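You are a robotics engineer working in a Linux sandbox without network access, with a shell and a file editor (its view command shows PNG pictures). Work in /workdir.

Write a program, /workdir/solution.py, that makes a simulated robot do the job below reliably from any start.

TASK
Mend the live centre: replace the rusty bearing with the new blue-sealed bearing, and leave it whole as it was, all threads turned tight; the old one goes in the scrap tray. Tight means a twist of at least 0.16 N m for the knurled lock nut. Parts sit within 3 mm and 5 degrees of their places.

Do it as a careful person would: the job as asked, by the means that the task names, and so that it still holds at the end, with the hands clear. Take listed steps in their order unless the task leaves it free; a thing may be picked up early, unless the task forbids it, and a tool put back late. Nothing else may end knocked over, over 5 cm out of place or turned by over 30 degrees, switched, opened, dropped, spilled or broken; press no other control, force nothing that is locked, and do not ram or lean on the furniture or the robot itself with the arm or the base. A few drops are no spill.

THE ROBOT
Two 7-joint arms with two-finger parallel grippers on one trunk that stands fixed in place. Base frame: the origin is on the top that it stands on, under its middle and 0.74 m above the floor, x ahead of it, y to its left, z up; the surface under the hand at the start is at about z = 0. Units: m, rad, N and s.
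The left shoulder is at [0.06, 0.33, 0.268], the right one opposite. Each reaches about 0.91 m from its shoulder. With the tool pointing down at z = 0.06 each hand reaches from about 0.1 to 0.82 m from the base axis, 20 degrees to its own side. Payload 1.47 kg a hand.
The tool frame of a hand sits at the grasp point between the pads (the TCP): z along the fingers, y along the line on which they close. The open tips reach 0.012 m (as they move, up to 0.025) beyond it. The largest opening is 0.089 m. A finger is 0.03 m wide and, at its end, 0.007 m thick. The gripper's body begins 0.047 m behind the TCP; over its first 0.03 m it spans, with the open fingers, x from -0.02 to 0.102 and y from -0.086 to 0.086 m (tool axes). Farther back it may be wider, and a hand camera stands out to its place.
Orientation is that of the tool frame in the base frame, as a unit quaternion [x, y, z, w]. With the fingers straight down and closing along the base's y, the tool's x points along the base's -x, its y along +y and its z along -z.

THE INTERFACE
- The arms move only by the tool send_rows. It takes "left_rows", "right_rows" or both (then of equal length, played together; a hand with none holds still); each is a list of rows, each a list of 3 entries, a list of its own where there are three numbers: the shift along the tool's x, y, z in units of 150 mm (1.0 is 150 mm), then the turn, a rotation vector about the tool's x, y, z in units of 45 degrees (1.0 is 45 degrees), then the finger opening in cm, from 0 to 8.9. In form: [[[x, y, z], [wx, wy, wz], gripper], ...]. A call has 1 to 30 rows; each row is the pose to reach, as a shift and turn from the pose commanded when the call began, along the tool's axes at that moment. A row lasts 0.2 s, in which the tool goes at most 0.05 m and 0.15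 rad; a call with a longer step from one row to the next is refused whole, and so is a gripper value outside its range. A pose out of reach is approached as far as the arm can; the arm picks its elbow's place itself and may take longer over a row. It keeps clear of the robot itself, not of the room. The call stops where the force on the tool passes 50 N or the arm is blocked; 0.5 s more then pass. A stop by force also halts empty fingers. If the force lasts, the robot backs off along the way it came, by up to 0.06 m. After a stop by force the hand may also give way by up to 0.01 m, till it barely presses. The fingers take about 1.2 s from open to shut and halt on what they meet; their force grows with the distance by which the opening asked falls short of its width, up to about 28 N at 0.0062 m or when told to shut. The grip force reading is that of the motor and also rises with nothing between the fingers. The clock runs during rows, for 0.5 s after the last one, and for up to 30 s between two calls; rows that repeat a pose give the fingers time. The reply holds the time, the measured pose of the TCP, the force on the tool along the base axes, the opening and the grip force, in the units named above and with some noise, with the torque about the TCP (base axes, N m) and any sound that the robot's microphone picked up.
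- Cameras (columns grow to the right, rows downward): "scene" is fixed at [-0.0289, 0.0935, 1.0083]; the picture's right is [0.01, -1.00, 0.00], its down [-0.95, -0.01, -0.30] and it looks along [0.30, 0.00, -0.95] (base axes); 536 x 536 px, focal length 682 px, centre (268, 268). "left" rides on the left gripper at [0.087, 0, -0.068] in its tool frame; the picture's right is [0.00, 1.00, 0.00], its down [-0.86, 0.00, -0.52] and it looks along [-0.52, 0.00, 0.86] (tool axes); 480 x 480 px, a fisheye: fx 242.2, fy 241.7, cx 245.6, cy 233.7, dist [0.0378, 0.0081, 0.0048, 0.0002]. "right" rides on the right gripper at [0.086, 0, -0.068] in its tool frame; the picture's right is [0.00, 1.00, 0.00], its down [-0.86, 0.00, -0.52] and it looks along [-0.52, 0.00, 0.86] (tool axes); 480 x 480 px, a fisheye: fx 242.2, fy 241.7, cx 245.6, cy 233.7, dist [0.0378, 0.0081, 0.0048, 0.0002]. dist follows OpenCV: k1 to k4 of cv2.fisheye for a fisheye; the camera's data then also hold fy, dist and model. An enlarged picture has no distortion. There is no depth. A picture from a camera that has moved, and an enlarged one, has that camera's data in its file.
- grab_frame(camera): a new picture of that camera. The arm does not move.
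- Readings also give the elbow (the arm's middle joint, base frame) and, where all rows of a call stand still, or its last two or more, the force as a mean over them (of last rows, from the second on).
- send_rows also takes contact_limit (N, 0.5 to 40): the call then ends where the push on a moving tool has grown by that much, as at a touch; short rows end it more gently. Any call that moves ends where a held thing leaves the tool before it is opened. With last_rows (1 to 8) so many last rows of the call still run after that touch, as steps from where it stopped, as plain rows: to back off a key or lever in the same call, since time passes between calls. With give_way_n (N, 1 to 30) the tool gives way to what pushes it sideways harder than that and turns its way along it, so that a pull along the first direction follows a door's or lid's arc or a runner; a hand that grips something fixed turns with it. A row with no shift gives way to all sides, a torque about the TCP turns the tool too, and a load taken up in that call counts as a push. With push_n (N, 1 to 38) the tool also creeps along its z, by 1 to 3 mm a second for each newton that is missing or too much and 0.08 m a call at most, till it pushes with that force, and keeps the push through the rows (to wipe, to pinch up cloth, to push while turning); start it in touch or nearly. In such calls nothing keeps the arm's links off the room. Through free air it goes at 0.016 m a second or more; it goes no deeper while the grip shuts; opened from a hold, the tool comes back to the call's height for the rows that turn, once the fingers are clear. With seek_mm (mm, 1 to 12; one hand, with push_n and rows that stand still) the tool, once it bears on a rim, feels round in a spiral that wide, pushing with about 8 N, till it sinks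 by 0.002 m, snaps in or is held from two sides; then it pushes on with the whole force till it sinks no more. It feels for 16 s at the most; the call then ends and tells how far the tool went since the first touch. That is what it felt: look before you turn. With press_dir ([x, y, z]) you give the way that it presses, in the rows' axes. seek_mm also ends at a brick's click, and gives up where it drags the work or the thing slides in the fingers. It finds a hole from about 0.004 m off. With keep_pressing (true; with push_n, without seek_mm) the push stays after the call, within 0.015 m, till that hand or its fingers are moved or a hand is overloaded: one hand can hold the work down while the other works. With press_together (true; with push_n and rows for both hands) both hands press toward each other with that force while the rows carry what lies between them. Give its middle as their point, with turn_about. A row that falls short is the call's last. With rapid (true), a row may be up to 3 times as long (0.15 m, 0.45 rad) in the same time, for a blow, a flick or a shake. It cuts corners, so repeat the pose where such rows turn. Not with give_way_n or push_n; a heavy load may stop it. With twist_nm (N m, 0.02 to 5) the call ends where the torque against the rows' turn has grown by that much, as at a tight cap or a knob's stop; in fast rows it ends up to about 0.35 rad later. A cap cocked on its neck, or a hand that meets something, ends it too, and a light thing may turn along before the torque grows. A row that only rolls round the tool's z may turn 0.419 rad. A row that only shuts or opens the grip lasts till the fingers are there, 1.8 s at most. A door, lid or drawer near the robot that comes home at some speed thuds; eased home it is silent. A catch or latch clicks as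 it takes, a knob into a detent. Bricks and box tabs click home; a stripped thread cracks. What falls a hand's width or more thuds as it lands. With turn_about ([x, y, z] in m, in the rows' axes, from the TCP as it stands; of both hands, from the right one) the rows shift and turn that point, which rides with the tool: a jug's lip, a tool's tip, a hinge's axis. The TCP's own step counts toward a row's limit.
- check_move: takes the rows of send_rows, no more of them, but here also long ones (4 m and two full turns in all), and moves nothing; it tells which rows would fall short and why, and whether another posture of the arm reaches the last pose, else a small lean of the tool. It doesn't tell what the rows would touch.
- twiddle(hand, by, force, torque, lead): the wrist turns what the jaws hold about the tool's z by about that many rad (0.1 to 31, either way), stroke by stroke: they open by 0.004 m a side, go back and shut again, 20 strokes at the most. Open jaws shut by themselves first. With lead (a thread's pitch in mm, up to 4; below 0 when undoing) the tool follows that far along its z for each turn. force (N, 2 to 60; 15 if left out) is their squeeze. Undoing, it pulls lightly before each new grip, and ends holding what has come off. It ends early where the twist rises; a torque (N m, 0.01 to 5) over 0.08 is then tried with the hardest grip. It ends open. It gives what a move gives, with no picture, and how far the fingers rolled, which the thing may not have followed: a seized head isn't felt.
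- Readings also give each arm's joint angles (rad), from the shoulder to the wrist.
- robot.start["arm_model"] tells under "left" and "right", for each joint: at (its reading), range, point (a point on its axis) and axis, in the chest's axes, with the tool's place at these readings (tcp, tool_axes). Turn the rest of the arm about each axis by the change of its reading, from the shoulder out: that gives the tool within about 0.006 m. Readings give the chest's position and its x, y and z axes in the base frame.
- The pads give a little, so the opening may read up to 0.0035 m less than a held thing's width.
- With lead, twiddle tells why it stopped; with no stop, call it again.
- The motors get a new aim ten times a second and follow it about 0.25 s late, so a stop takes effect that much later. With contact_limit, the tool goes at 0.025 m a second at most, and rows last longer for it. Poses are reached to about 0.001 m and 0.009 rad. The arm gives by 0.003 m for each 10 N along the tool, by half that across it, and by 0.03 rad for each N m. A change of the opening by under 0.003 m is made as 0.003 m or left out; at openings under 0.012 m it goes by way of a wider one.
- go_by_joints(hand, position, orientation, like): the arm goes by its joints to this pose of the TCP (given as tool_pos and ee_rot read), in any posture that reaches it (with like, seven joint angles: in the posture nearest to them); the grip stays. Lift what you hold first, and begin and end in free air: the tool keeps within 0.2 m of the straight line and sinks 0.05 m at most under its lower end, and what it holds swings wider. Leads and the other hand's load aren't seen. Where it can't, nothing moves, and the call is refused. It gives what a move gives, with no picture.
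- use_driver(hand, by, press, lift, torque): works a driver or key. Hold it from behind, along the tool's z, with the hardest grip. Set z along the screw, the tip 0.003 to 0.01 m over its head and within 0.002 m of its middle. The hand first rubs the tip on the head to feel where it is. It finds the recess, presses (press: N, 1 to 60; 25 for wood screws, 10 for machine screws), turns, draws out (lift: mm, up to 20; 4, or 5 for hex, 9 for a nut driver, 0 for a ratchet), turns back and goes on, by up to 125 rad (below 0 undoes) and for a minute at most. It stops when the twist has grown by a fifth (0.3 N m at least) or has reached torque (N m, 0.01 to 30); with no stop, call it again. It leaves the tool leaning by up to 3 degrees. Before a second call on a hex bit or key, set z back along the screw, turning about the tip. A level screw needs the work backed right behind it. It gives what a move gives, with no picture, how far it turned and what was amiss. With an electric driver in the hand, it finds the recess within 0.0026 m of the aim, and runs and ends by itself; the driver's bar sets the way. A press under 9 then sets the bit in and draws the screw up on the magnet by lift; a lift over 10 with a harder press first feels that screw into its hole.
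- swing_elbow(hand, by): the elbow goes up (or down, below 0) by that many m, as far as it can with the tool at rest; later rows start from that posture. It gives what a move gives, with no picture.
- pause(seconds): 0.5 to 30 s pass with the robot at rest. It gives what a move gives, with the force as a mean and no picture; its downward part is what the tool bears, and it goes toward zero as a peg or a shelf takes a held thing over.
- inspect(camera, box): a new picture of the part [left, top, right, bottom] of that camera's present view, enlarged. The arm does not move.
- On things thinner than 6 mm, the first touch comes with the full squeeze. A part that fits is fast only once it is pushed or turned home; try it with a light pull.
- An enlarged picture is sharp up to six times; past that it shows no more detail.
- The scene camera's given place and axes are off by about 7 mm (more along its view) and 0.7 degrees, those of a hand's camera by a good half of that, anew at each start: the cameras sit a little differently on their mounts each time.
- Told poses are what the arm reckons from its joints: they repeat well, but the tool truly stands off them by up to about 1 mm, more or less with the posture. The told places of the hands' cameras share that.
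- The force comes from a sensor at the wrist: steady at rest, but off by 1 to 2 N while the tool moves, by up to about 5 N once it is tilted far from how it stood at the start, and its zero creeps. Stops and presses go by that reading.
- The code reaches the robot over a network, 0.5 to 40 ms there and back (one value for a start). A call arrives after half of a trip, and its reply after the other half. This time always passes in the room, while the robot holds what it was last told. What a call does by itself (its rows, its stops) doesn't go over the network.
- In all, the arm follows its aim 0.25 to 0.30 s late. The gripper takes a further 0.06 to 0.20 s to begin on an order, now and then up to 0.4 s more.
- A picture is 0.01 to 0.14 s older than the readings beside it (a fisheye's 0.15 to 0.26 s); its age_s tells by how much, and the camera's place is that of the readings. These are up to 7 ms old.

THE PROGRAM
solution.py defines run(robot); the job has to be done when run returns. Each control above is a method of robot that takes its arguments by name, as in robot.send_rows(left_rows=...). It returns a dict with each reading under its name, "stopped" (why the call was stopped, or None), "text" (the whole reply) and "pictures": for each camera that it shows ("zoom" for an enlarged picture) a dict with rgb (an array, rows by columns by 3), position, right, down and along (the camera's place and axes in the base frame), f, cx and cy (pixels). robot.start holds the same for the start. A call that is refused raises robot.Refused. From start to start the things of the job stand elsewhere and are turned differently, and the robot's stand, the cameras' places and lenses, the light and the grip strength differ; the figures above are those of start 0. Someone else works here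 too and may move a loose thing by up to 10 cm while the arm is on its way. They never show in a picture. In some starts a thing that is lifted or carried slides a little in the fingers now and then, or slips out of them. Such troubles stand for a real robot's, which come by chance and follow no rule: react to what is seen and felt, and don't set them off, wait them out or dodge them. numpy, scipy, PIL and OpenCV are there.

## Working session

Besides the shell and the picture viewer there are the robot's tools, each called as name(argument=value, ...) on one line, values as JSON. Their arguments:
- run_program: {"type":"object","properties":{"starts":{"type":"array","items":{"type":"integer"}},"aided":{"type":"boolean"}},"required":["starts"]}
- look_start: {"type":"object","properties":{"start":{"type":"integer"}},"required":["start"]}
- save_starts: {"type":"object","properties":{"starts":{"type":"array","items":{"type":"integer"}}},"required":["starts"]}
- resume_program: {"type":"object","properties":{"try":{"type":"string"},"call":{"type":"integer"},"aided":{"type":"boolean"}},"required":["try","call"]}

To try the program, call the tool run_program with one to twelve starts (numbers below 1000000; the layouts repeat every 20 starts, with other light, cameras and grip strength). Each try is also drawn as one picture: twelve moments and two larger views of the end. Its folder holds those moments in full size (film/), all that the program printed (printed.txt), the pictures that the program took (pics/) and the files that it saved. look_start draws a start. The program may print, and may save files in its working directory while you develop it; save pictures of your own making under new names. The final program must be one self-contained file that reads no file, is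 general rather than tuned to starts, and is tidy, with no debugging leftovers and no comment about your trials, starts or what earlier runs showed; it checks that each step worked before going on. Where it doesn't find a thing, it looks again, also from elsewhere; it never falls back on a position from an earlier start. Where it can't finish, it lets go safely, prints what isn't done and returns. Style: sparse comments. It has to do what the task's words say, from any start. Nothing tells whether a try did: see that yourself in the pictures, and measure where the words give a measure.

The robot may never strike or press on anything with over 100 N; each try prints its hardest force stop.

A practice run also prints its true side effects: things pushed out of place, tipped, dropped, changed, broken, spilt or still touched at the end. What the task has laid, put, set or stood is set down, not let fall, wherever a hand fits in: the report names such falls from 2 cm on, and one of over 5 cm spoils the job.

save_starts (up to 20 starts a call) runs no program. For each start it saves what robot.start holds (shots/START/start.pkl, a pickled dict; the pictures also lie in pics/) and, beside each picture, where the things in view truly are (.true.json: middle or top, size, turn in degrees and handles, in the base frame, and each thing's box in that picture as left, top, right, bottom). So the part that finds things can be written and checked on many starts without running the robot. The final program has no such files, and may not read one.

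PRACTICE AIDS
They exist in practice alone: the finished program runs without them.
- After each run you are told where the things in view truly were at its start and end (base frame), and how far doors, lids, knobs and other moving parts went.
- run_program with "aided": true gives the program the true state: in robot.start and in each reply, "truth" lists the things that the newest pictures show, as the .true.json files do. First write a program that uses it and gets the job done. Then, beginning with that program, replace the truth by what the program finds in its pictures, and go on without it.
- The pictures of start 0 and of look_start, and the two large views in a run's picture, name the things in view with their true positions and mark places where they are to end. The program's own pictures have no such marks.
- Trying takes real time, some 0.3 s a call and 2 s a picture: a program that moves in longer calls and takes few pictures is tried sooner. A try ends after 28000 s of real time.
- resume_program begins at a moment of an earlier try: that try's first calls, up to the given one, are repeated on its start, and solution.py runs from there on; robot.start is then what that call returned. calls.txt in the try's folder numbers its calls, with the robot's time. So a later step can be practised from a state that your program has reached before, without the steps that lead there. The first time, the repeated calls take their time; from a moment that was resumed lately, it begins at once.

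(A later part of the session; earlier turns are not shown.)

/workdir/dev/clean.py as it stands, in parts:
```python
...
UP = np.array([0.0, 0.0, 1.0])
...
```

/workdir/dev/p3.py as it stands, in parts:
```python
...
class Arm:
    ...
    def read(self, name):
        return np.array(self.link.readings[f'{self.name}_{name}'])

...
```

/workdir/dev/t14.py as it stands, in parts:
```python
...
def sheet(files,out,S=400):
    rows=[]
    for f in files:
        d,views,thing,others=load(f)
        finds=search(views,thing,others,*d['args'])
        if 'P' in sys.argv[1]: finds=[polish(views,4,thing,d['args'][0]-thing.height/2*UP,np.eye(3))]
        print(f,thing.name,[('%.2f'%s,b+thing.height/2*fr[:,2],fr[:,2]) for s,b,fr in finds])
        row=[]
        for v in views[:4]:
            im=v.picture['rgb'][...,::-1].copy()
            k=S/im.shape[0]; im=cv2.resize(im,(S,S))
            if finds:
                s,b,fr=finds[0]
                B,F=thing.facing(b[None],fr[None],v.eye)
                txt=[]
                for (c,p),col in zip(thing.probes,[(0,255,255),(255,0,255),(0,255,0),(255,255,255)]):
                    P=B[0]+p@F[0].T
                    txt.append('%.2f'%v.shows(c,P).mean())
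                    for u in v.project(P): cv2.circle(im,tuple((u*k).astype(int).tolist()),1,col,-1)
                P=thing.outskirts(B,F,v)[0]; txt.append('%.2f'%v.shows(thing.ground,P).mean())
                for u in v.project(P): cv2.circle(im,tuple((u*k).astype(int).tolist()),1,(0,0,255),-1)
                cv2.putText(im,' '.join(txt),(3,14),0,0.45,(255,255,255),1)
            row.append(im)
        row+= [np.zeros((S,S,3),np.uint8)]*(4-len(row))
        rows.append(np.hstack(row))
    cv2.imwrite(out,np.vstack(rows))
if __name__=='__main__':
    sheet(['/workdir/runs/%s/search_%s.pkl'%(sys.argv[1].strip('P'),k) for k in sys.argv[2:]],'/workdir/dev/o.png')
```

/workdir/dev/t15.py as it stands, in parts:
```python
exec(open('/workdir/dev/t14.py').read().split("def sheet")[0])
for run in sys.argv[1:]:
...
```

run_program(starts=[21,34,25,38,22,28])

```text
start 21: the program ran to its end; ended at 586 s after 360 calls; force stops 0; side effects: none; picture: runs/018_start21/film.png
truly, at the start (base frame, m): blue-sealed bearing middle [0.122, 0.196, 0.006], turned -32.0 degrees; cone head middle [0.26, 0.16, 0.076], turned -90.0 degrees; centre scrap top [0.26, -0.14, 0.004], turned -90.0 degrees; leaflet middle [0.501, 0.111, 0.133], turned -85.0 degrees; scrap tray middle [0.26, -0.14, 0.014], turned -90.0 degrees
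truly, at the end (base frame, m): blue-sealed bearing middle [0.26, 0.16, 0.042], turned -33.0 degrees; cone head middle [0.26, 0.16, 0.076], turned -135.0 degrees; rusty bearing middle [0.259, -0.14, 0.01], turned -135.0 degrees; centre scrap top [0.26, -0.14, 0.004], turned -90.0 degrees; leaflet middle [0.501, 0.111, 0.133], turned -85.0 degrees; scrap tray middle [0.26, -0.14, 0.014], turned -90.0 degrees
 -0.2] Tz=0.000 w=0.0764  
   hover right [0.1331 0.0619 0.162 ] strain 0.00 q [ 1.257 -0.148  0.129  2.402  0.024  0.888  1.365]
      #341 542.5 send1 p=[0.1327, 0.0625, 0.1517] yaw=0 tilt=0.2 F=[0.0, -0.3, -0.2] Tz=0.000 w=0.0764  
      #342 549.0 send30 p=[0.1326, 0.0621, 0.0618] yaw=0 tilt=0.1 F=[-0.3, -0.1, -0.3] Tz=0.000 w=0.0764 {'contact_limit': 5} 
      #343 550.4 send4 p=[0.1327, 0.0622, 0.0504] yaw=0 tilt=0.1 F=[-0.3, -0.2, -0.5] Tz=0.000 w=0.0764 {'contact_limit': 5} 
      #344 552.5 send2 p=[0.1327, 0.062, 0.0504] yaw=0 tilt=0.1 F=[0.0, -0.2, -0.2] Tz=-0.030 w=0.0520  
>> centre cone head t=552 #344
      #345 554.4 send5 p=[0.1331, 0.062, 0.0504] yaw=90 tilt=0.2 F=[0.3, -0.4, -0.3] Tz=0.000 w=0.0637  
      #346 556.0 send2 p=[0.1333, 0.0621, 0.0509] yaw=90 tilt=0.1 F=[0.7, -0.4, 1.3] Tz=-0.020 w=0.0520  
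      #347 558.1 send8 p=[0.1329, 0.0613, 0.162] yaw=90 tilt=0.1 F=[-0.1, -0.3, -6.2] Tz=0.000 w=0.0520  
      #348 559.4 go_b p=[0.2603, 0.16, 0.1619] yaw=90 tilt=0.3 F=[0.0, 0.1, -5.7] Tz=0.000 w=0.0520  
   hover right [0.26   0.1597 0.162 ] strain 0.00 q [ 1.182  0.265  0.002  1.902 -0.002  0.979 -0.387]
      #350 566.0 send30 p=[0.2599, 0.1595, 0.1028] yaw=90 tilt=0.2 F=[0.0, -0.1, -6.2] Tz=0.000 w=0.0520 {'contact_limit': 8} 
      #351 568.9 send12 p=[0.2599, 0.1602, 0.0828] yaw=90 tilt=0.2 F=[-0.2, -0.2, 0.2] Tz=0.000 w=0.0520 {'contact_limit': 8} 
      #352 571.1 send2 p=[0.2598, 0.1595, 0.0826] yaw=90 tilt=0.0 F=[-0.3, 0.0, -0.4] Tz=-0.010 w=0.0655  
      #353 573.1 send7 p=[0.2603, 0.1601, 0.172] yaw=90 tilt=0.2 F=[-0.5, 0.3, -0.6] Tz=0.000 w=0.0655  
      #354 574.2 send3 p=[0.26, 0.1595, 0.2145] yaw=90 tilt=0.0 F=[0.0, -0.2, -0.4] Tz=0.000 w=0.0655  
      #355 576.1 send1 p=[0.2601, 0.1596, 0.2146] yaw=90 tilt=0.0 F=[0.1, 0.0, -0.2] Tz=0.010 w=0.0239  
      #356 576.9 send1 p=[0.2601, 0.1596, 0.2146] yaw=90 tilt=0.0 F=[-0.1, -0.2, -0.4] Tz=0.010 w=0.0239  
   hover right [0.26   0.1596 0.2142] strain 0.00 q [ 1.145  0.208  0.04   1.824 -0.009  1.11  -0.382]
      #358 583.2 send29 p=[0.2598, 0.1599, 0.1334] yaw=90 tilt=0.2 F=[0.0, 0.2, -0.4] Tz=0.010 w=0.0239 {'contact_limit': 5} stopped in row 29 (right hand): the force on the tool change
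      #359 585.0 send6 p=[0.2602, 0.1593, 0.2152] yaw=90 tilt=0.2 F=[0.0, 0.1, -0.4] Tz=-0.010 w=0.0239  
   felt cone head True -0.3 mm over its seat
The live centre is mended.
      #360 585.7 send1 p=[0.26, 0.1593, 0.2202] yaw=90 tilt=0.0 F=[-0.3, -0.1, -0.2] Tz=0.000 w=0.0239

start 34: the program ran to its end; ended at 1139 s after 864 calls; force stops 0; side effects: none; picture: runs/018_start34/film.png
truly, at the start (base frame, m): blue-sealed bearing middle [0.044, 0.141, 0.006], turned 24.0 degrees; cone head middle [0.141, -0.057, 0.076], turned -45.0 degrees; centre scrap top [0.354, -0.269, 0.004], turned -45.0 degrees; red valve middle [0.523, -0.424, 0.038], turned -45.0 degrees; blue valve middle [0.481, -0.382, 0.038], turned -45.0 degrees; leaflet middle [0.355, 0.022, 0.133], turned -35.0 degrees; yellow valve middle [0.566, -0.466, 0.038], turned -45.0 degrees; valve block middle [0.523, -0.424, 0.008], turned -45.0 degrees; scrap tray middle [0.354, -0.269, 0.014], turned -45.0 degrees
truly, at the end (base frame, m): blue-sealed bearing middle [0.142, -0.056, 0.042], turned 47.0 degrees; brass spacer middle [0.142, -0.056, 0.057], turned 47.0 degrees; red-sealed bearing middle [0.141, -0.056, 0.072], turned 29.0 degrees; cone head middle [0.268, -0.153, 0.044], turned -90.0 degrees; knurled lock nut middle [0.141, -0.057, 0.084], turned 21.0 degrees; rusty bearing middle [0.354, -0.268, 0.01], turned 135.0 degrees; centre scrap top [0.354, -0.269, 0.004], turned -45.0 degrees; leaflet middle [0.355, 0.022, 0.133], turned -35.0 degrees; scrap tray middle [0.354, -0.269, 0.014], turned -45.0 degrees
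.1682, 0.1265, 0.3303] yaw=-120 tilt=0.2 F=[0.2, -0.4, -0.1] Tz=0.000 w=0.0757  
      #819 1092.7 go_b p=[0.3733, 0.1427, 0.3294] yaw=-31 tilt=0.2 F=[0.1, -0.2, -0.1] Tz=0.000 w=0.0757  
      #822 1095.2 go_b p=[0.2237, 0.0612, 0.3301] yaw=-92 tilt=0.0 F=[0.2, -0.5, -0.1] Tz=0.000 w=0.0757  
   search cone head 3 views 0.03576941016011038 0.2s []
   examine cone head False [0.2279 0.2309 0.026 ]  
      #825 1099.4 go_b p=[0.2617, 0.287, 0.2498] yaw=60 tilt=0.2 F=[0.2, -0.5, 0.0] Tz=0.000 w=0.0757  
      #826 1100.3 go_b p=[0.2618, 0.2869, 0.22] yaw=60 tilt=0.2 F=[0.3, -0.4, -0.1] Tz=0.000 w=0.0757  
      #829 1101.7 go_b p=[0.2618, 0.2868, 0.2499] yaw=60 tilt=0.0 F=[0.1, -0.6, -0.2] Tz=0.000 w=0.0757  
      #830 1105.8 go_b p=[0.1416, 0.0787, 0.2503] yaw=-120 tilt=0.3 F=[0.1, -0.5, 0.2] Tz=0.020 w=0.0757  
      #831 1106.6 go_b p=[0.1418, 0.0785, 0.22] yaw=-120 tilt=0.1 F=[0.3, -0.5, 0.0] Tz=0.010 w=0.0757  
      #834 1108.6 go_b p=[0.0522, 0.101, 0.3302] yaw=-151 tilt=0.2 F=[0.4, -0.3, 0.0] Tz=0.000 w=0.0757  
      #837 1113.8 go_b p=[0.3472, 0.0942, 0.3291] yaw=-31 tilt=0.1 F=[0.3, -0.4, 0.0] Tz=0.010 w=0.0757  
      #840 1116.3 go_b p=[0.1972, 0.0129, 0.3301] yaw=-91 tilt=0.3 F=[0.3, -0.4, 0.0] Tz=0.000 w=0.0757  
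   search cone head 5 views 0.03576941016011038 0.2s []
   examine cone head False [0.2019 0.1829 0.026 ]  
      #843 1118.3 go_b p=[0.2133, -0.0118, 0.2202] yaw=-60 tilt=0.3 F=[0.5, -0.3, 0.1] Tz=0.000 w=0.0757  
      #846 1123.6 go_b p=[0.0333, 0.0923, 0.2201] yaw=180 tilt=0.2 F=[0.3, -0.4, -0.1] Tz=0.000 w=0.0757  
      #849 1125.1 go_b p=[0.0329, 0.0924, 0.33] yaw=180 tilt=0.3 F=[0.1, -0.4, -0.2] Tz=0.000 w=0.0757  
      #850 1127.2 go_b p=[0.0935, -0.0121, 0.3294] yaw=-120 tilt=0.3 F=[0.2, -0.3, -0.1] Tz=0.000 w=0.0757  
      #851 1128.3 go_b p=[0.0927, -0.0117, 0.2199] yaw=-120 tilt=0.1 F=[0.4, -0.4, 0.2] Tz=-0.010 w=0.0757  
      #854 1129.8 go_b p=[0.0928, -0.0124, 0.3304] yaw=-120 tilt=0.1 F=[0.2, -0.5, 0.0] Tz=0.010 w=0.0757  
      #855 1134.3 go_b p=[0.3022, 0.1735, 0.3304] yaw=29 tilt=0.0 F=[0.3, -0.5, 0.2] Tz=0.000 w=0.0757  
      #858 1136.4 go_b p=[0.298, 0.0032, 0.3294] yaw=-32 tilt=0.1 F=[0.0, -0.6, -0.2] Tz=0.000 w=0.0757  
      #861 1139.0 go_b p=[0.1491, -0.0781, 0.3296] yaw=-91 tilt=0.3 F=[0.3, -0.4, 0.1] Tz=0.000 w=0.0757  
   search cone head 6 views 0.03576941016011038 0.3s []
   examine cone head False [0.1532 0.0923 0.026 ]  
Giving up: the cone head is not to be found. Not done: fit the cone head.

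start 25: the program ran to its end; ended at 582 s after 352 calls; force stops 0; side effects: none; picture: runs/018_start25/film.png
truly, at the start (base frame, m): blue-sealed bearing middle [0.102, 0.205, 0.006], turned 125.0 degrees; cone head middle [0.21, 0.01, 0.076], turned -90.0 degrees; centre scrap top [0.21, -0.29, 0.004], turned -90.0 degrees; leaflet middle [0.508, 0.06, 0.133], turned -85.0 degrees; scrap tray middle [0.21, -0.29, 0.014], turned -90.0 degrees; blue valve middle [0.22, -0.46, 0.038], turned -90.0 degrees; red valve middle [0.22, -0.52, 0.038], turned -90.0 degrees
truly, at the end (base frame, m): blue-sealed bearing middle [0.21, 0.01, 0.042], turned 147.0 degrees; cone head middle [0.21, 0.01, 0.076], turned -135.0 degrees; rusty bearing middle [0.211, -0.29, 0.01], turned -67.0 degrees; centre scrap top [0.21, -0.29, 0.004], turned -90.0 degrees; leaflet middle [0.508, 0.06, 0.133], turned -85.0 degrees; scrap tray middle [0.21, -0.29, 0.014], turned -90.0 degrees
in 0.00 q [ 1.216  0.347  0.04   1.787 -0.019  1.007  0.478]
      #333 538.7 send1 p=[0.2349, 0.1978, 0.1512] yaw=45 tilt=0.2 F=[-0.4, -0.5, 0.3] Tz=0.000 w=0.0759  
      #334 545.3 send30 p=[0.235, 0.1978, 0.0622] yaw=45 tilt=0.2 F=[-0.2, -0.4, 0.1] Tz=0.010 w=0.0759 {'contact_limit': 5} 
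      #335 546.7 send4 p=[0.235, 0.1977, 0.0501] yaw=45 tilt=0.2 F=[-0.1, -0.5, 0.2] Tz=0.010 w=0.0759 {'contact_limit': 5} 
      #336 548.8 send2 p=[0.2347, 0.198, 0.0503] yaw=45 tilt=0.2 F=[0.1, -0.6, 0.3] Tz=-0.030 w=0.0522  
>> centre cone head t=549 #336
      #337 550.8 send5 p=[0.2352, 0.1985, 0.0505] yaw=135 tilt=0.2 F=[-0.1, -0.1, 0.1] Tz=0.000 w=0.0636  
      #338 552.9 send2 p=[0.2348, 0.1983, 0.0503] yaw=135 tilt=0.2 F=[-0.3, -1.2, 1.4] Tz=0.010 w=0.0522  
      #339 555.1 send8 p=[0.2348, 0.1976, 0.1618] yaw=135 tilt=0.3 F=[-0.3, -0.3, -6.1] Tz=0.000 w=0.0522  
      #340 556.8 go_b p=[0.2102, 0.0099, 0.1618] yaw=90 tilt=0.2 F=[-0.2, -0.3, -6.1] Tz=0.000 w=0.0522  
   hover right [0.2101 0.0102 0.162 ] strain 0.00 q [ 1.127 -0.241  0.026  2.494  0.01   0.887 -0.426]
      #342 563.5 send30 p=[0.2103, 0.0098, 0.1033] yaw=90 tilt=0.2 F=[-0.3, -0.4, -5.9] Tz=0.010 w=0.0522 {'contact_limit': 8} 
      #343 566.8 send12 p=[0.2102, 0.01, 0.0825] yaw=90 tilt=0.2 F=[-0.5, -0.4, -5.0] Tz=0.010 w=0.0522 {'contact_limit': 8} stopped in row 12 (right hand): the force on the tool change
      #344 568.2 send2 p=[0.2102, 0.0099, 0.0825] yaw=90 tilt=0.2 F=[-0.3, -0.1, 0.1] Tz=0.010 w=0.0655  
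      #345 570.0 send6 p=[0.2103, 0.0101, 0.1711] yaw=90 tilt=0.2 F=[-0.6, 0.0, -0.2] Tz=0.000 w=0.0655  
      #346 571.1 send3 p=[0.2104, 0.0102, 0.2141] yaw=90 tilt=0.2 F=[-0.4, -0.3, 0.1] Tz=0.000 w=0.0655  
      #347 572.5 send1 p=[0.2106, 0.0103, 0.2142] yaw=90 tilt=0.2 F=[-0.4, -0.3, 0.1] Tz=0.000 w=0.0241  
      #348 573.3 send1 p=[0.2106, 0.0103, 0.2142] yaw=90 tilt=0.2 F=[-0.4, -0.2, 0.2] Tz=-0.010 w=0.0241  
   hover right [0.2101 0.0101 0.2142] strain 0.00 q [ 1.096 -0.312  0.054  2.4    0.021  1.054 -0.436]
      #350 579.8 send29 p=[0.2102, 0.0106, 0.1329] yaw=90 tilt=0.2 F=[-0.4, 0.4, 0.3] Tz=-0.010 w=0.0248 {'contact_limit': 5} stopped in row 29 (right hand): the force on the tool change
      #351 581.6 send6 p=[0.21, 0.0099, 0.2146] yaw=90 tilt=0.2 F=[-0.2, -0.1, -0.1] Tz=0.000 w=0.0241  
   felt cone head True -0.8 mm over its seat
The live centre is mended.
      #352 582.4 send1 p=[0.21, 0.01, 0.2202] yaw=90 tilt=0.1 F=[-0.2, -0.3, -0.1] Tz=0.000 w=0.0241

start 38: the program ran to its end; ended at 711 s after 477 calls; force stops 0; side effects: none; picture: runs/018_start38/film.png
truly, at the start (base frame, m): blue-sealed bearing middle [0.23, 0.402, 0.006], turned 118.0 degrees; cone head middle [0.26, 0.16, 0.076], turned -90.0 degrees; centre scrap top [0.26, -0.14, 0.004], turned -90.0 degrees; leaflet middle [0.516, 0.045, 0.133], turned -89.0 degrees; scrap tray middle [0.26, -0.14, 0.014], turned -90.0 degrees
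truly, at the end (base frame, m): blue-sealed bearing middle [0.26, 0.16, 0.042], turned 79.0 degrees; brass spacer middle [0.26, 0.16, 0.057], turned -115.0 degrees; red-sealed bearing middle [0.26, 0.16, 0.072], turned -45.0 degrees; cone head middle [0.26, 0.159, 0.076], turned -90.0 degrees; knurled lock nut middle [0.26, 0.16, 0.084], turned -14.0 degrees; rusty bearing middle [0.26, -0.141, 0.01], turned -174.0 degrees; centre scrap top [0.26, -0.14, 0.004], turned -90.0 degrees; leaflet middle [0.516, 0.045, 0.133], turned -89.0 degrees; scrap tray middle [0.26, -0.14, 0.014], turned -90.0 degrees; leaflet middle [0.539, -0.53, 0.133], turned -90.0 degrees
 ] strain 0.00 q [-0.199 -0.511 -0.003  2.716 -0.002  0.935  0.586]
      #458 668.9 send1 p=[0.3538, 0.3904, 0.1514] yaw=45 tilt=0.1 F=[-0.3, 0.4, -0.2] Tz=-0.010 w=0.0764  
      #459 675.4 send30 p=[0.3545, 0.3905, 0.0624] yaw=45 tilt=0.0 F=[-0.1, 0.5, 0.0] Tz=-0.010 w=0.0764 {'contact_limit': 5} 
      #460 676.8 send4 p=[0.3542, 0.3906, 0.05] yaw=45 tilt=0.0 F=[-0.2, 0.6, 0.0] Tz=-0.010 w=0.0764 {'contact_limit': 5} 
      #461 678.3 send2 p=[0.3545, 0.3906, 0.0502] yaw=45 tilt=0.1 F=[-0.2, 0.7, 0.0] Tz=-0.010 w=0.0521  
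>> centre cone head t=678 #461
      #462 680.2 send5 p=[0.3544, 0.3906, 0.0499] yaw=135 tilt=0.2 F=[-0.4, 0.3, -0.1] Tz=-0.010 w=0.0637  
      #463 681.8 send2 p=[0.3544, 0.3907, 0.0499] yaw=135 tilt=0.2 F=[0.9, 1.1, -0.2] Tz=-0.010 w=0.0521  
      #464 683.9 send8 p=[0.3542, 0.3902, 0.1619] yaw=135 tilt=0.2 F=[-0.5, 0.4, -6.4] Tz=-0.010 w=0.0521  
      #465 685.9 go_b p=[0.2599, 0.1591, 0.1626] yaw=45 tilt=0.3 F=[-0.3, 0.8, -6.2] Tz=0.000 w=0.0521  
   hover left [0.2603 0.1591 0.162 ] strain 0.00 q [ 0.674 -0.675  0.035  2.817  0.024  1.004  1.47 ]
      #467 692.4 send30 p=[0.2598, 0.1592, 0.1019] yaw=45 tilt=0.3 F=[-0.3, 0.4, -6.2] Tz=0.000 w=0.0521 {'contact_limit': 8} 
      #468 695.6 send12 p=[0.2602, 0.1593, 0.0821] yaw=45 tilt=0.3 F=[-0.4, 0.7, -5.9] Tz=-0.010 w=0.0521 {'contact_limit': 8} stopped in row 12 (left hand): the force on the tool changed
      #469 696.9 send2 p=[0.2601, 0.159, 0.0821] yaw=45 tilt=0.1 F=[-0.3, 0.6, -0.1] Tz=0.000 w=0.0656  
      #470 698.7 send6 p=[0.26, 0.1595, 0.1716] yaw=45 tilt=0.1 F=[0.1, 0.7, -0.7] Tz=-0.010 w=0.0656  
      #471 699.8 send3 p=[0.26, 0.1592, 0.2137] yaw=45 tilt=0.1 F=[-0.7, 0.4, -0.4] Tz=-0.010 w=0.0656  
      #472 701.3 send1 p=[0.2601, 0.1594, 0.2142] yaw=45 tilt=0.1 F=[-0.3, 0.4, -0.4] Tz=-0.010 w=0.0235  
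      #473 702.1 send1 p=[0.2601, 0.1594, 0.2142] yaw=45 tilt=0.1 F=[-0.3, 0.5, -0.3] Tz=-0.010 w=0.0235  
   hover left [0.2602 0.159  0.2142] strain 0.00 q [ 0.639 -0.742  0.059  2.702  0.042  1.183  1.45 ]
      #475 708.5 send29 p=[0.2602, 0.159, 0.1344] yaw=45 tilt=0.2 F=[-0.9, 1.5, 0.8] Tz=-0.010 w=0.0240 {'contact_limit': 5} stopped in row 29 (left hand): the force on the tool changed
      #476 710.2 send6 p=[0.26, 0.1591, 0.2143] yaw=45 tilt=0.1 F=[-0.4, 0.8, -0.3] Tz=-0.010 w=0.0235  
   felt cone head True 0.7 mm over its seat
The live centre is mended.
      #477 710.9 send1 p=[0.26, 0.159, 0.22] yaw=45 tilt=0.1 F=[0.0, 0.8, -0.7] Tz=0.000 w=0.0240

start 22: the program ran to its end; ended at 548 s after 334 calls; force stops 0; side effects: none; picture: runs/018_start22/film.png
truly, at the start (base frame, m): blue-sealed bearing middle [0.15, 0.621, 0.006], turned 136.0 degrees; cone head middle [0.21, 0.51, 0.076], turned -90.0 degrees; centre scrap top [0.21, 0.21, 0.004], turned -90.0 degrees; blue valve middle [0.22, 0.04, 0.038], turned -90.0 degrees; red valve middle [0.22, -0.02, 0.038], turned -90.0 degrees; yellow valve middle [0.22, -0.08, 0.038], turned -90.0 degrees; valve block middle [0.22, -0.02, 0.008], turned -90.0 degrees; leaflet middle [0.489, -0.18, 0.133], turned -90.0 degrees; scrap tray middle [0.21, 0.21, 0.014], turned -90.0 degrees
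truly, at the end (base frame, m): blue-sealed bearing middle [0.21, 0.51, 0.042], turned 91.0 degrees; brass spacer middle [0.21, 0.51, 0.057], turned -23.0 degrees; red-sealed bearing middle [0.21, 0.51, 0.072], turned -45.0 degrees; cone head middle [0.21, 0.51, 0.076], turned -90.0 degrees; knurled lock nut middle [0.21, 0.51, 0.084], turned 120.0 degrees; rusty bearing middle [0.211, 0.21, 0.01], turned -113.0 degrees; centre scrap top [0.21, 0.21, 0.004], turned -90.0 degrees; leaflet middle [0.414, 0.388, 0.133], turned -100.0 degrees; scrap tray middle [0.21, 0.21, 0.014], turned -90.0 degrees; leaflet middle [0.489, -0.18, 0.133], turned -90.0 degrees
 -0.021 -0.07   2.265 -0.002  0.902  1.213]
      #315 505.5 send1 p=[0.2392, 0.7283, 0.1517] yaw=135 tilt=0.3 F=[0.4, -0.6, -0.3] Tz=0.000 w=0.0761  
      #316 512.0 send30 p=[0.2399, 0.7286, 0.0618] yaw=135 tilt=0.3 F=[0.2, -0.9, 0.0] Tz=0.000 w=0.0761 {'contact_limit': 5} 
      #317 513.3 send4 p=[0.2393, 0.7284, 0.05] yaw=135 tilt=0.2 F=[0.2, -0.3, 0.1] Tz=-0.010 w=0.0761 {'contact_limit': 5} 
      #318 514.8 send2 p=[0.239, 0.7282, 0.0502] yaw=135 tilt=0.1 F=[0.4, -0.8, 0.5] Tz=-0.010 w=0.0521  
>> centre cone head t=515 #318
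      #319 516.8 send5 p=[0.2391, 0.7288, 0.0499] yaw=-135 tilt=0.2 F=[0.5, -0.8, 0.0] Tz=-0.010 w=0.0636  
      #320 518.8 send2 p=[0.2393, 0.7289, 0.05] yaw=-135 tilt=0.2 F=[0.5, -0.6, -0.1] Tz=0.000 w=0.0521  
      #321 520.9 send8 p=[0.2395, 0.7284, 0.1621] yaw=-135 tilt=0.2 F=[0.6, -0.6, -6.1] Tz=-0.010 w=0.0521  
      #322 522.5 go_b p=[0.2107, 0.5099, 0.1626] yaw=-158 tilt=0.2 F=[0.3, -0.6, -5.9] Tz=0.000 w=0.0521  
   hover left [0.2108 0.5102 0.162 ] strain 0.09 q [-0.89  -0.817  0.017  2.89   0.012  1.072  2.648]
      #324 529.1 send30 p=[0.211, 0.5095, 0.1027] yaw=-158 tilt=0.4 F=[0.2, -0.8, -6.3] Tz=0.000 w=0.0521 {'contact_limit': 8} 
      #325 532.4 send12 p=[0.2107, 0.5101, 0.0822] yaw=-158 tilt=0.4 F=[0.4, -0.6, -5.4] Tz=0.000 w=0.0521 {'contact_limit': 8} stopped in row 12 (left hand): the force on the tool changed
      #326 533.8 send2 p=[0.2106, 0.5101, 0.0821] yaw=-158 tilt=0.3 F=[0.5, -0.6, 0.0] Tz=0.000 w=0.0655  
      #327 535.5 send6 p=[0.2109, 0.5098, 0.171] yaw=-158 tilt=0.3 F=[0.5, -0.5, 0.0] Tz=-0.010 w=0.0655  
      #328 536.6 send3 p=[0.2106, 0.5104, 0.215] yaw=-158 tilt=0.3 F=[0.3, -0.7, 0.0] Tz=0.000 w=0.0655  
      #329 537.9 send1 p=[0.2109, 0.5103, 0.2139] yaw=-158 tilt=0.2 F=[0.3, -0.7, -0.2] Tz=-0.010 w=0.0245  
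      #330 538.6 send1 p=[0.21, 0.5097, 0.214] yaw=-158 tilt=0.2 F=[0.5, -0.8, -0.2] Tz=-0.010 w=0.0245  
   hover left [0.2102 0.5099 0.2142] strain 0.00 q [-0.911 -0.878  0.03   2.77   0.024  1.246  2.634]
      #332 545.1 send29 p=[0.2107, 0.5104, 0.1337] yaw=-158 tilt=0.2 F=[0.8, 0.1, 0.8] Tz=-0.010 w=0.0245 {'contact_limit': 5} stopped in row 29 (left hand): the force on the tool changed
      #333 546.8 send6 p=[0.2101, 0.5096, 0.2137] yaw=-158 tilt=0.2 F=[0.5, -0.7, -0.4] Tz=0.000 w=0.0245  
   felt cone head True 0.0 mm over its seat
The live centre is mended.
      #334 547.5 send1 p=[0.21, 0.5096, 0.2195] yaw=-158 tilt=0.2 F=[0.2, -0.3, -0.1] Tz=-0.010 w=0.0245

start 28: the program ran to its end; ended at 832 s after 561 calls; force stops 0; side effects: none; picture: runs/018_start28/film.png
truly, at the start (base frame, m): blue-sealed bearing middle [0.163, 0.048, 0.006], turned -150.0 degrees; cone head middle [0.21, -0.09, 0.076], turned -90.0 degrees; centre scrap top [0.21, -0.39, 0.004], turned -90.0 degrees; leaflet middle [0.475, -0.079, 0.133], turned -106.0 degrees; blue valve middle [0.22, -0.56, 0.038], turned -90.0 degrees; red valve middle [0.22, -0.62, 0.038], turned -90.0 degrees; yellow valve middle [0.22, -0.68, 0.038], turned -90.0 degrees; valve block middle [0.22, -0.62, 0.008], turned -90.0 degrees; leaflet middle [0.489, -0.78, 0.133], turned -90.0 degrees; scrap tray middle [0.21, -0.39, 0.014], turned -90.0 degrees
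truly, at the end (base frame, m): blue-sealed bearing middle [0.21, -0.09, 0.042], turned -172.0 degrees; red-sealed bearing middle [0.21, -0.09, 0.072], turned -157.0 degrees; cone head middle [0.282, 0.087, 0.044], turned -112.0 degrees; knurled lock nut middle [0.21, -0.09, 0.084], turned 68.0 degrees; rusty bearing middle [0.211, -0.391, 0.01], turned -90.0 degrees; centre scrap top [0.21, -0.39, 0.004], turned -90.0 degrees; scrap tray middle [0.21, -0.39, 0.014], turned -90.0 degrees; leaflet middle [0.475, -0.079, 0.133], turned -106.0 degrees
1 F=[0.0, 0.0, -0.3] Tz=-0.010 w=0.0764  
   search cone head 6 views 0.03576941016011038 0.2s []
   examine cone head False [0.2883 0.1058 0.026 ]  
      #525 785.9 go_b p=[0.1049, -0.0209, 0.3] yaw=-60 tilt=0.2 F=[0.2, -0.1, -0.2] Tz=-0.010 w=0.0764  
      #527 788.3 go_b p=[0.1553, 0.0656, 0.3] yaw=0 tilt=0.2 F=[0.1, -0.1, -0.5] Tz=-0.010 w=0.0764  
   search cone head 2 views 0.5 3.9s [('0.33', array([ 0.0032, -0.2902,  0.026 ]), array([-0.38, -0.92,  0.  ])), ('0.29', array([0.3032, 0.0798, 0.026 ]), array([-0.38,  0.92,  0.  ])), ('0.29', array([ 0.3405, -0.1488,  0.026 ]), array([ 0.92, -0.38,  0.  ])), ('0.27', array([ 0.0352, -0.2902,  0.026 ]), array([0.92, 0.38, 0.  ]))]
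      #529 794.5 go_b p=[0.063, -0.1864, 0.2204] yaw=60 tilt=0.1 F=[-0.1, 0.1, -0.1] Tz=-0.010 w=0.0764  
      #532 796.5 go_b p=[-0.0571, -0.1857, 0.22] yaw=120 tilt=0.2 F=[0.0, -0.1, -0.1] Tz=-0.010 w=0.0764  
      #535 798.1 go_b p=[-0.0568, -0.1862, 0.3305] yaw=120 tilt=0.0 F=[-0.2, -0.1, -0.3] Tz=-0.010 w=0.0764  
      #536 804.1 go_b p=[-0.0573, -0.3943, 0.3302] yaw=-120 tilt=0.2 F=[-0.2, 0.0, -0.2] Tz=-0.010 w=0.0764  
      #537 805.3 go_b p=[-0.0571, -0.3938, 0.2199] yaw=-120 tilt=0.3 F=[0.0, 0.0, -0.2] Tz=-0.010 w=0.0764  
      #540 807.2 go_b p=[-0.0014, -0.4603, 0.3299] yaw=-92 tilt=0.2 F=[0.0, 0.2, -0.3] Tz=-0.010 w=0.0764  
      #543 809.5 go_b p=[-0.1466, -0.3713, 0.3306] yaw=-151 tilt=0.3 F=[-0.1, -0.1, -0.3] Tz=-0.010 w=0.0764  
      #546 811.0 go_b p=[-0.1465, -0.3713, 0.4207] yaw=-151 tilt=0.1 F=[0.0, 0.0, -0.1] Tz=-0.010 w=0.0764  
      #547 817.7 go_b p=[-0.1429, -0.2016, 0.4201] yaw=149 tilt=0.5 F=[0.2, 0.0, -0.1] Tz=-0.010 w=0.0764  
      #548 818.9 go_b p=[-0.1421, -0.2013, 0.3304] yaw=149 tilt=0.0 F=[0.1, -0.1, -0.2] Tz=0.000 w=0.0764  
      #551 820.4 go_b p=[-0.1417, -0.2011, 0.4198] yaw=149 tilt=0.2 F=[0.1, 0.1, -0.5] Tz=-0.010 w=0.0764  
      #552 824.5 go_b p=[0.1477, -0.3782, 0.4204] yaw=-31 tilt=0.2 F=[0.0, 0.3, -0.1] Tz=-0.010 w=0.0764  
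      #553 825.6 go_b p=[0.1482, -0.3786, 0.3299] yaw=-31 tilt=0.2 F=[-0.2, -0.1, -0.3] Tz=-0.010 w=0.0764  
      #556 829.4 go_b p=[0.0066, -0.1197, 0.3302] yaw=89 tilt=0.3 F=[0.0, -0.1, -0.2] Tz=-0.010 w=0.0764  
      #559 831.5 go_b p=[0.1519, -0.2089, 0.3302] yaw=29 tilt=0.2 F=[0.0, 0.2, -0.4] Tz=0.000 w=0.0764  
   search cone head 9 views 0.03576941016011038 0.4s []
   examine cone head False [ 0.0032 -0.2902  0.026 ]  
Giving up: the cone head is not to be found. Not done: fit the cone head.
```

```bash
cd /workdir; for s in 21 34 25 38 22 28; do echo == $s; grep -E "calibrated|score|confirm|Trying|taken|REFUSED" runs/018_start$s/printed.txt | cut -c1-200 | sed 's/array//g' | grep -v REFUSED | tr '\n' ' ' | sed 's/   / /g; s/ bearing//g'; echo; done; grep -E "search|examine" runs/018_start28/printed.txt | sed 's/array//g' | cut -c1-250 | head -8;  grep -E "search|examine" runs/018_start34/printed.txt | sed 's/array//g' | cut -c1-250 | head -8; ls runs/018_start28 runs/018_start34
```

```text
== 21
 calibrated right None [-0.0046 -0.0043  0.0026  0.007 0.0014  0.0032]  walls [(([-0.01,  1.  ,  0.  ]), np.float64(0.62)), (([ 0.01, -1.  , -0.  ]), np.float64(1.22)), (([ 1.  ,  0  score scrap tray ['0.90', '0.51', '0.48', '0.47']  confirm scrap tray True   score scrap tray ['1.00', '0.61', '0.52']  confirm scrap tray True   score blue ['1.00', '0.21']  confirm blue True   score blue ['1.00']  confirm blue True   score spacer ['0.97']  confirm spacer True   score red ['1.00']  confirm red True   score lock nut ['0.93']  confirm lock nut True  The lock nut has taken 0.37 N m.  score cone head ['0.79']  confirm cone head True  
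== 34
 calibrated right None [ 0.0006 -0.0027 -0.0004  0.0031 -0.0063  0.0028]  walls [(([-0.71,  0.7 ,  0.  ]), np.float64(0.61)), (([ 0.71, -0.7 , -0.  ]), np.float64(1.31)), (([ 0.7 ,  0  score scrap tray ['0.90', '0.53', '0.48', '0.37']  confirm scrap tray True   score scrap tray ['0.96', '0.61', '0.61', '0.42']  confirm scrap tray True   score blue ['1.00']  confirm blue True   score blue ['1.00']  confirm blue True   score spacer ['1.00']  confirm spacer True  Trying again: the spacer is not between the fingers.  score spacer ['0.95']  confirm spacer True   score spacer ['1.00']  confirm spacer True   score red ['1.00']  confirm red True   score red ['1.00']  confirm red True   score lock nut ['1.00']  confirm lock nut True   score lock nut ['0.92']  confirm lock nut True  The lock nut has taken 0.34 N m.  score cone head ['0.44']  confirm cone head False  
== 25
 calibrated right None [ 0.0045 -0.0029 -0.0022 -0.0025  0.0026  0.0007]  walls [(([-0.,  1.,  0.]), np.float64(0.62)), (([ 0., -1., -0.]), np.float64(1.22)), (([ 1.,  0., -0.]), np.f  score scrap tray ['0.90', '0.45', '0.40', '0.40']  confirm scrap tray True   score scrap tray ['1.00', '0.58', '0.48', '0.46']  confirm scrap tray True   score blue ['1.00', '0.20', '0.20']  confirm blue True   score blue ['1.00']  confirm blue True   score spacer ['1.00']  confirm spacer True   score red ['1.00']  confirm red True   score lock nut ['0.97']  confirm lock nut True  The lock nut has taken 0.37 N m.  score cone head ['0.96']  confirm cone head True  
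== 38
 calibrated left None [-0.0031  0.0004  0.0065  0.0009  0.0047  0.002 ]  walls [(([0., 1., 0.]), np.float64(0.63)), (([-0., -1., -0.]), np.float64(1.23)), (([ 1., -0., -0.]), np.float  score scrap tray ['0.90', '0.57']  confirm scrap tray True   score scrap tray ['1.00', '0.61', '0.51']  confirm scrap tray True   score blue ['1.00']  confirm blue True   score blue ['1.00']  confirm blue True  Trying again: the blue does not go down to its seat.  score blue ['1.00', '0.21']  confirm blue True   score spacer ['1.00']  confirm spacer True  Trying again: the spacer has slipped out.  score spacer ['1.00']  confirm spacer True   score red ['1.00']  confirm red True   score lock nut ['0.92']  confirm lock nut True  The lock nut has taken 0.33 N m.  score cone head ['0.78']  confirm cone head True  
== 22
 calibrated left None [-0.0007  0.0009 -0.0002  0.0042  0.0026 -0.0002]  walls [(([-0.,  1.,  0.]), np.float64(0.63)), (([ 0., -1., -0.]), np.float64(1.23)), (([ 1.,  0., -0.]), np.fl  score scrap tray ['0.82', '0.45', '0.43', '0.41']  confirm scrap tray True   score scrap tray ['0.90', '0.49', '0.46', '0.44']  confirm scrap tray True   score blue ['1.00']  confirm blue True   score spacer ['1.00']  confirm spacer True   score red ['1.00']  confirm red True   score lock nut ['1.00']  confirm lock nut True  The lock nut has taken 0.37 N m.  score cone head ['0.90']  confirm cone head True  
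== 28
 calibrated right None [-0.0033  0.0005  0.002 0.0016  0.001 0.0046]  walls [(([-0.,  1.,  0.]), np.float64(0.63)), (([ 0., -1., -0.]), np.float64(1.23)), (([ 1.,  0., -0.]), np.f  score scrap tray ['0.83', '0.56', '0.44']  confirm scrap tray True   score scrap tray ['0.96', '0.54']  confirm scrap tray True   score blue ['1.00']  confirm blue True   score spacer ['1.00']  confirm spacer True   score red ['1.00']  confirm red True   score lock nut ['0.93']  confirm lock nut True  The lock nut has taken 0.45 N m.  score cone head ['0.45']  confirm cone head False  
   search cone head 4 views 0.5 5.4s [('0.99', ([0.2831, 0.086 , 0.0445]), ([0., 0., 1.])), ('0.50', ([ 0.3983, -0.1092,  0.026 ]), ([ 0.92, -0.38,  0.  ])), ('0.40', ([ 0.3871, -0.156 ,  0.026 ]), ([ 0.92, -0.38,  0.  ])), ('0.39', ([ 0.4211, -0.018
   search cone head 5 views 0.03576941016011038 0.2s []
   examine cone head False [0.2831 0.086  0.0445]  
   search cone head 5 views 0.5 8.5s [('0.50', ([ 0.4051, -0.0921,  0.026 ]), ([ 0.92, -0.38,  0.  ])), ('0.46', ([0.0437, 0.2803, 0.026 ]), ([0.92, 0.38, 0.  ])), ('0.42', ([ 0.3961, -0.1337,  0.026 ]), ([ 0.92, -0.38,  0.  ])), ('0.39', ([0.1067, 0
   search cone head 2 views 0.03576941016011038 0.1s []
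   examine cone head False [0.0437 0.2803 0.026 ]  
   search cone head 4 views 0.5 6.4s [('0.41', ([0.2852, 0.0707, 0.026 ]), ([0., 1., 0.])), ('0.41', ([ 0.0572, -0.2733,  0.026 ]), ([-0., -1.,  0.])), ('0.38', ([-0.0188, -0.3063,  0.026 ]), ([ 0.38, -0.92,  0.  ])), ('0.37', ([ 0.3848, -0.2461,  0.
   search cone head 6 views 0.03576941016011038 0.2s []
   search spacer 3 views 0.5 1.8s [('0.78', ([-0.0543, -0.0648,  0.009 ]), ([0., 0., 1.]))]
   search spacer 6 views 0.018746427842267953 0.2s [('1.00', ([-0.0555, -0.0645,  0.009 ]), ([0., 0., 1.]))]
   examine spacer True [-0.0543 -0.0648  0.009 ]  [0. 0. 1.]
   search cone head 5 views 0.5 9.5s [('0.95', ([ 0.2685, -0.1532,  0.0445]), ([0., 0., 1.])), ('0.76', ([ 0.2965, -0.1892,  0.026 ]), ([-0.71,  0.71,  0.  ])), ('0.56', ([ 0.6265, -0.2552,  0.026 ]), ([ 0.38, -0.92,  0.  ])), ('0.52', ([ 0.2245, -0.
   search cone head 9 views 0.03576941016011038 0.4s []
   examine cone head False [ 0.2685 -0.1532  0.0445]  
   search cone head 8 views 0.03576941016011038 0.4s []
   examine cone head False [ 0.2965 -0.1892  0.026 ]  
runs/018_start28:
calls.txt
film
film.png
pics
printed.txt
room.png
search_322.pkl
search_341.pkl
search_351.pkl
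search_359.pkl
search_369.pkl
search_391.pkl
search_417.pkl
search_445.pkl
search_451.pkl
search_463.pkl
search_473.pkl
search_504.pkl
search_524.pkl
search_528.pkl
search_561.pkl
solution.py
state_105.pkl
state_112.pkl
state_118.pkl
state_125.pkl
state_131.pkl
state_140.pkl
state_154.pkl
state_169.pkl
state_181.pkl
state_194.pkl
state_206.pkl
state_219.pkl
state_230.pkl
state_243.pkl
state_308.pkl
state_31.pkl
state_37.pkl
state_45.pkl
state_99.pkl

runs/018_start34:
calls.txt
film
film.png
pics
printed.txt
room.png
search_227.pkl
search_248.pkl
search_454.pkl
search_481.pkl
search_505.pkl
search_534.pkl
search_548.pkl
search_565.pkl
search_592.pkl
search_598.pkl
search_627.pkl
search_651.pkl
search_680.pkl
search_692.pkl
search_719.pkl
search_739.pkl
search_753.pkl
search_767.pkl
search_775.pkl
search_810.pkl
search_814.pkl
search_824.pkl
search_842.pkl
search_863.pkl
solution.py
state_108.pkl
state_116.pkl
state_125.pkl
state_133.pkl
state_142.pkl
state_156.pkl
state_171.pkl
state_204.pkl
state_23.pkl
state_248.pkl
state_260.pkl
state_29.pkl
state_295.pkl
state_308.pkl
state_340.pkl
state_351.pkl
state_37.pkl
state_438.pkl
state_93.pkl
state_99.pkl
```

```bash
cd /workdir; python3 - <<'E'
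s=open('dev/t14.py').read()
s=s.replace("        print(f,thing.name,","        if 'U' in sys.argv[1]: finds=[(0,d['args'][0]-thing.height/2*UP,np.eye(3))]\n        print(f,thing.name,").replace("strip('P')","strip('PU')")
open('dev/t14.py','w').write(s)
E
python3 dev/t14.py 018_start28U 341; cp dev/o.png dev/o1.png; python3 dev/t14.py 018_start34U 481; python3 -c "
import cv2,numpy as np
cv2.imwrite('dev/o.png',np.vstack([cv2.imread('dev/o1.png'),cv2.imread('dev/o.png')]))"; ls runs/018_start28/pics | sed -n '40,60p'
```

```text
/workdir/runs/018_start28/search_341.pkl cone head [('0.00', array([0.283, 0.086, 0.044]), array([0., 0., 1.]))]
/workdir/runs/018_start34/search_481.pkl cone head [('0.00', array([ 0.268, -0.153,  0.044]), array([0., 0., 1.]))]
035_right.png
036_zoom.json
036_zoom.png
177_right.json
177_right.png
178_zoom.json
178_zoom.png
185_right.json
185_right.png
186_zoom.json
186_zoom.png
193_right.json
193_right.png
194_zoom.json
194_zoom.png
220_right.json
220_right.png
221_zoom.json
221_zoom.png
247_right.json
247_right.png
```

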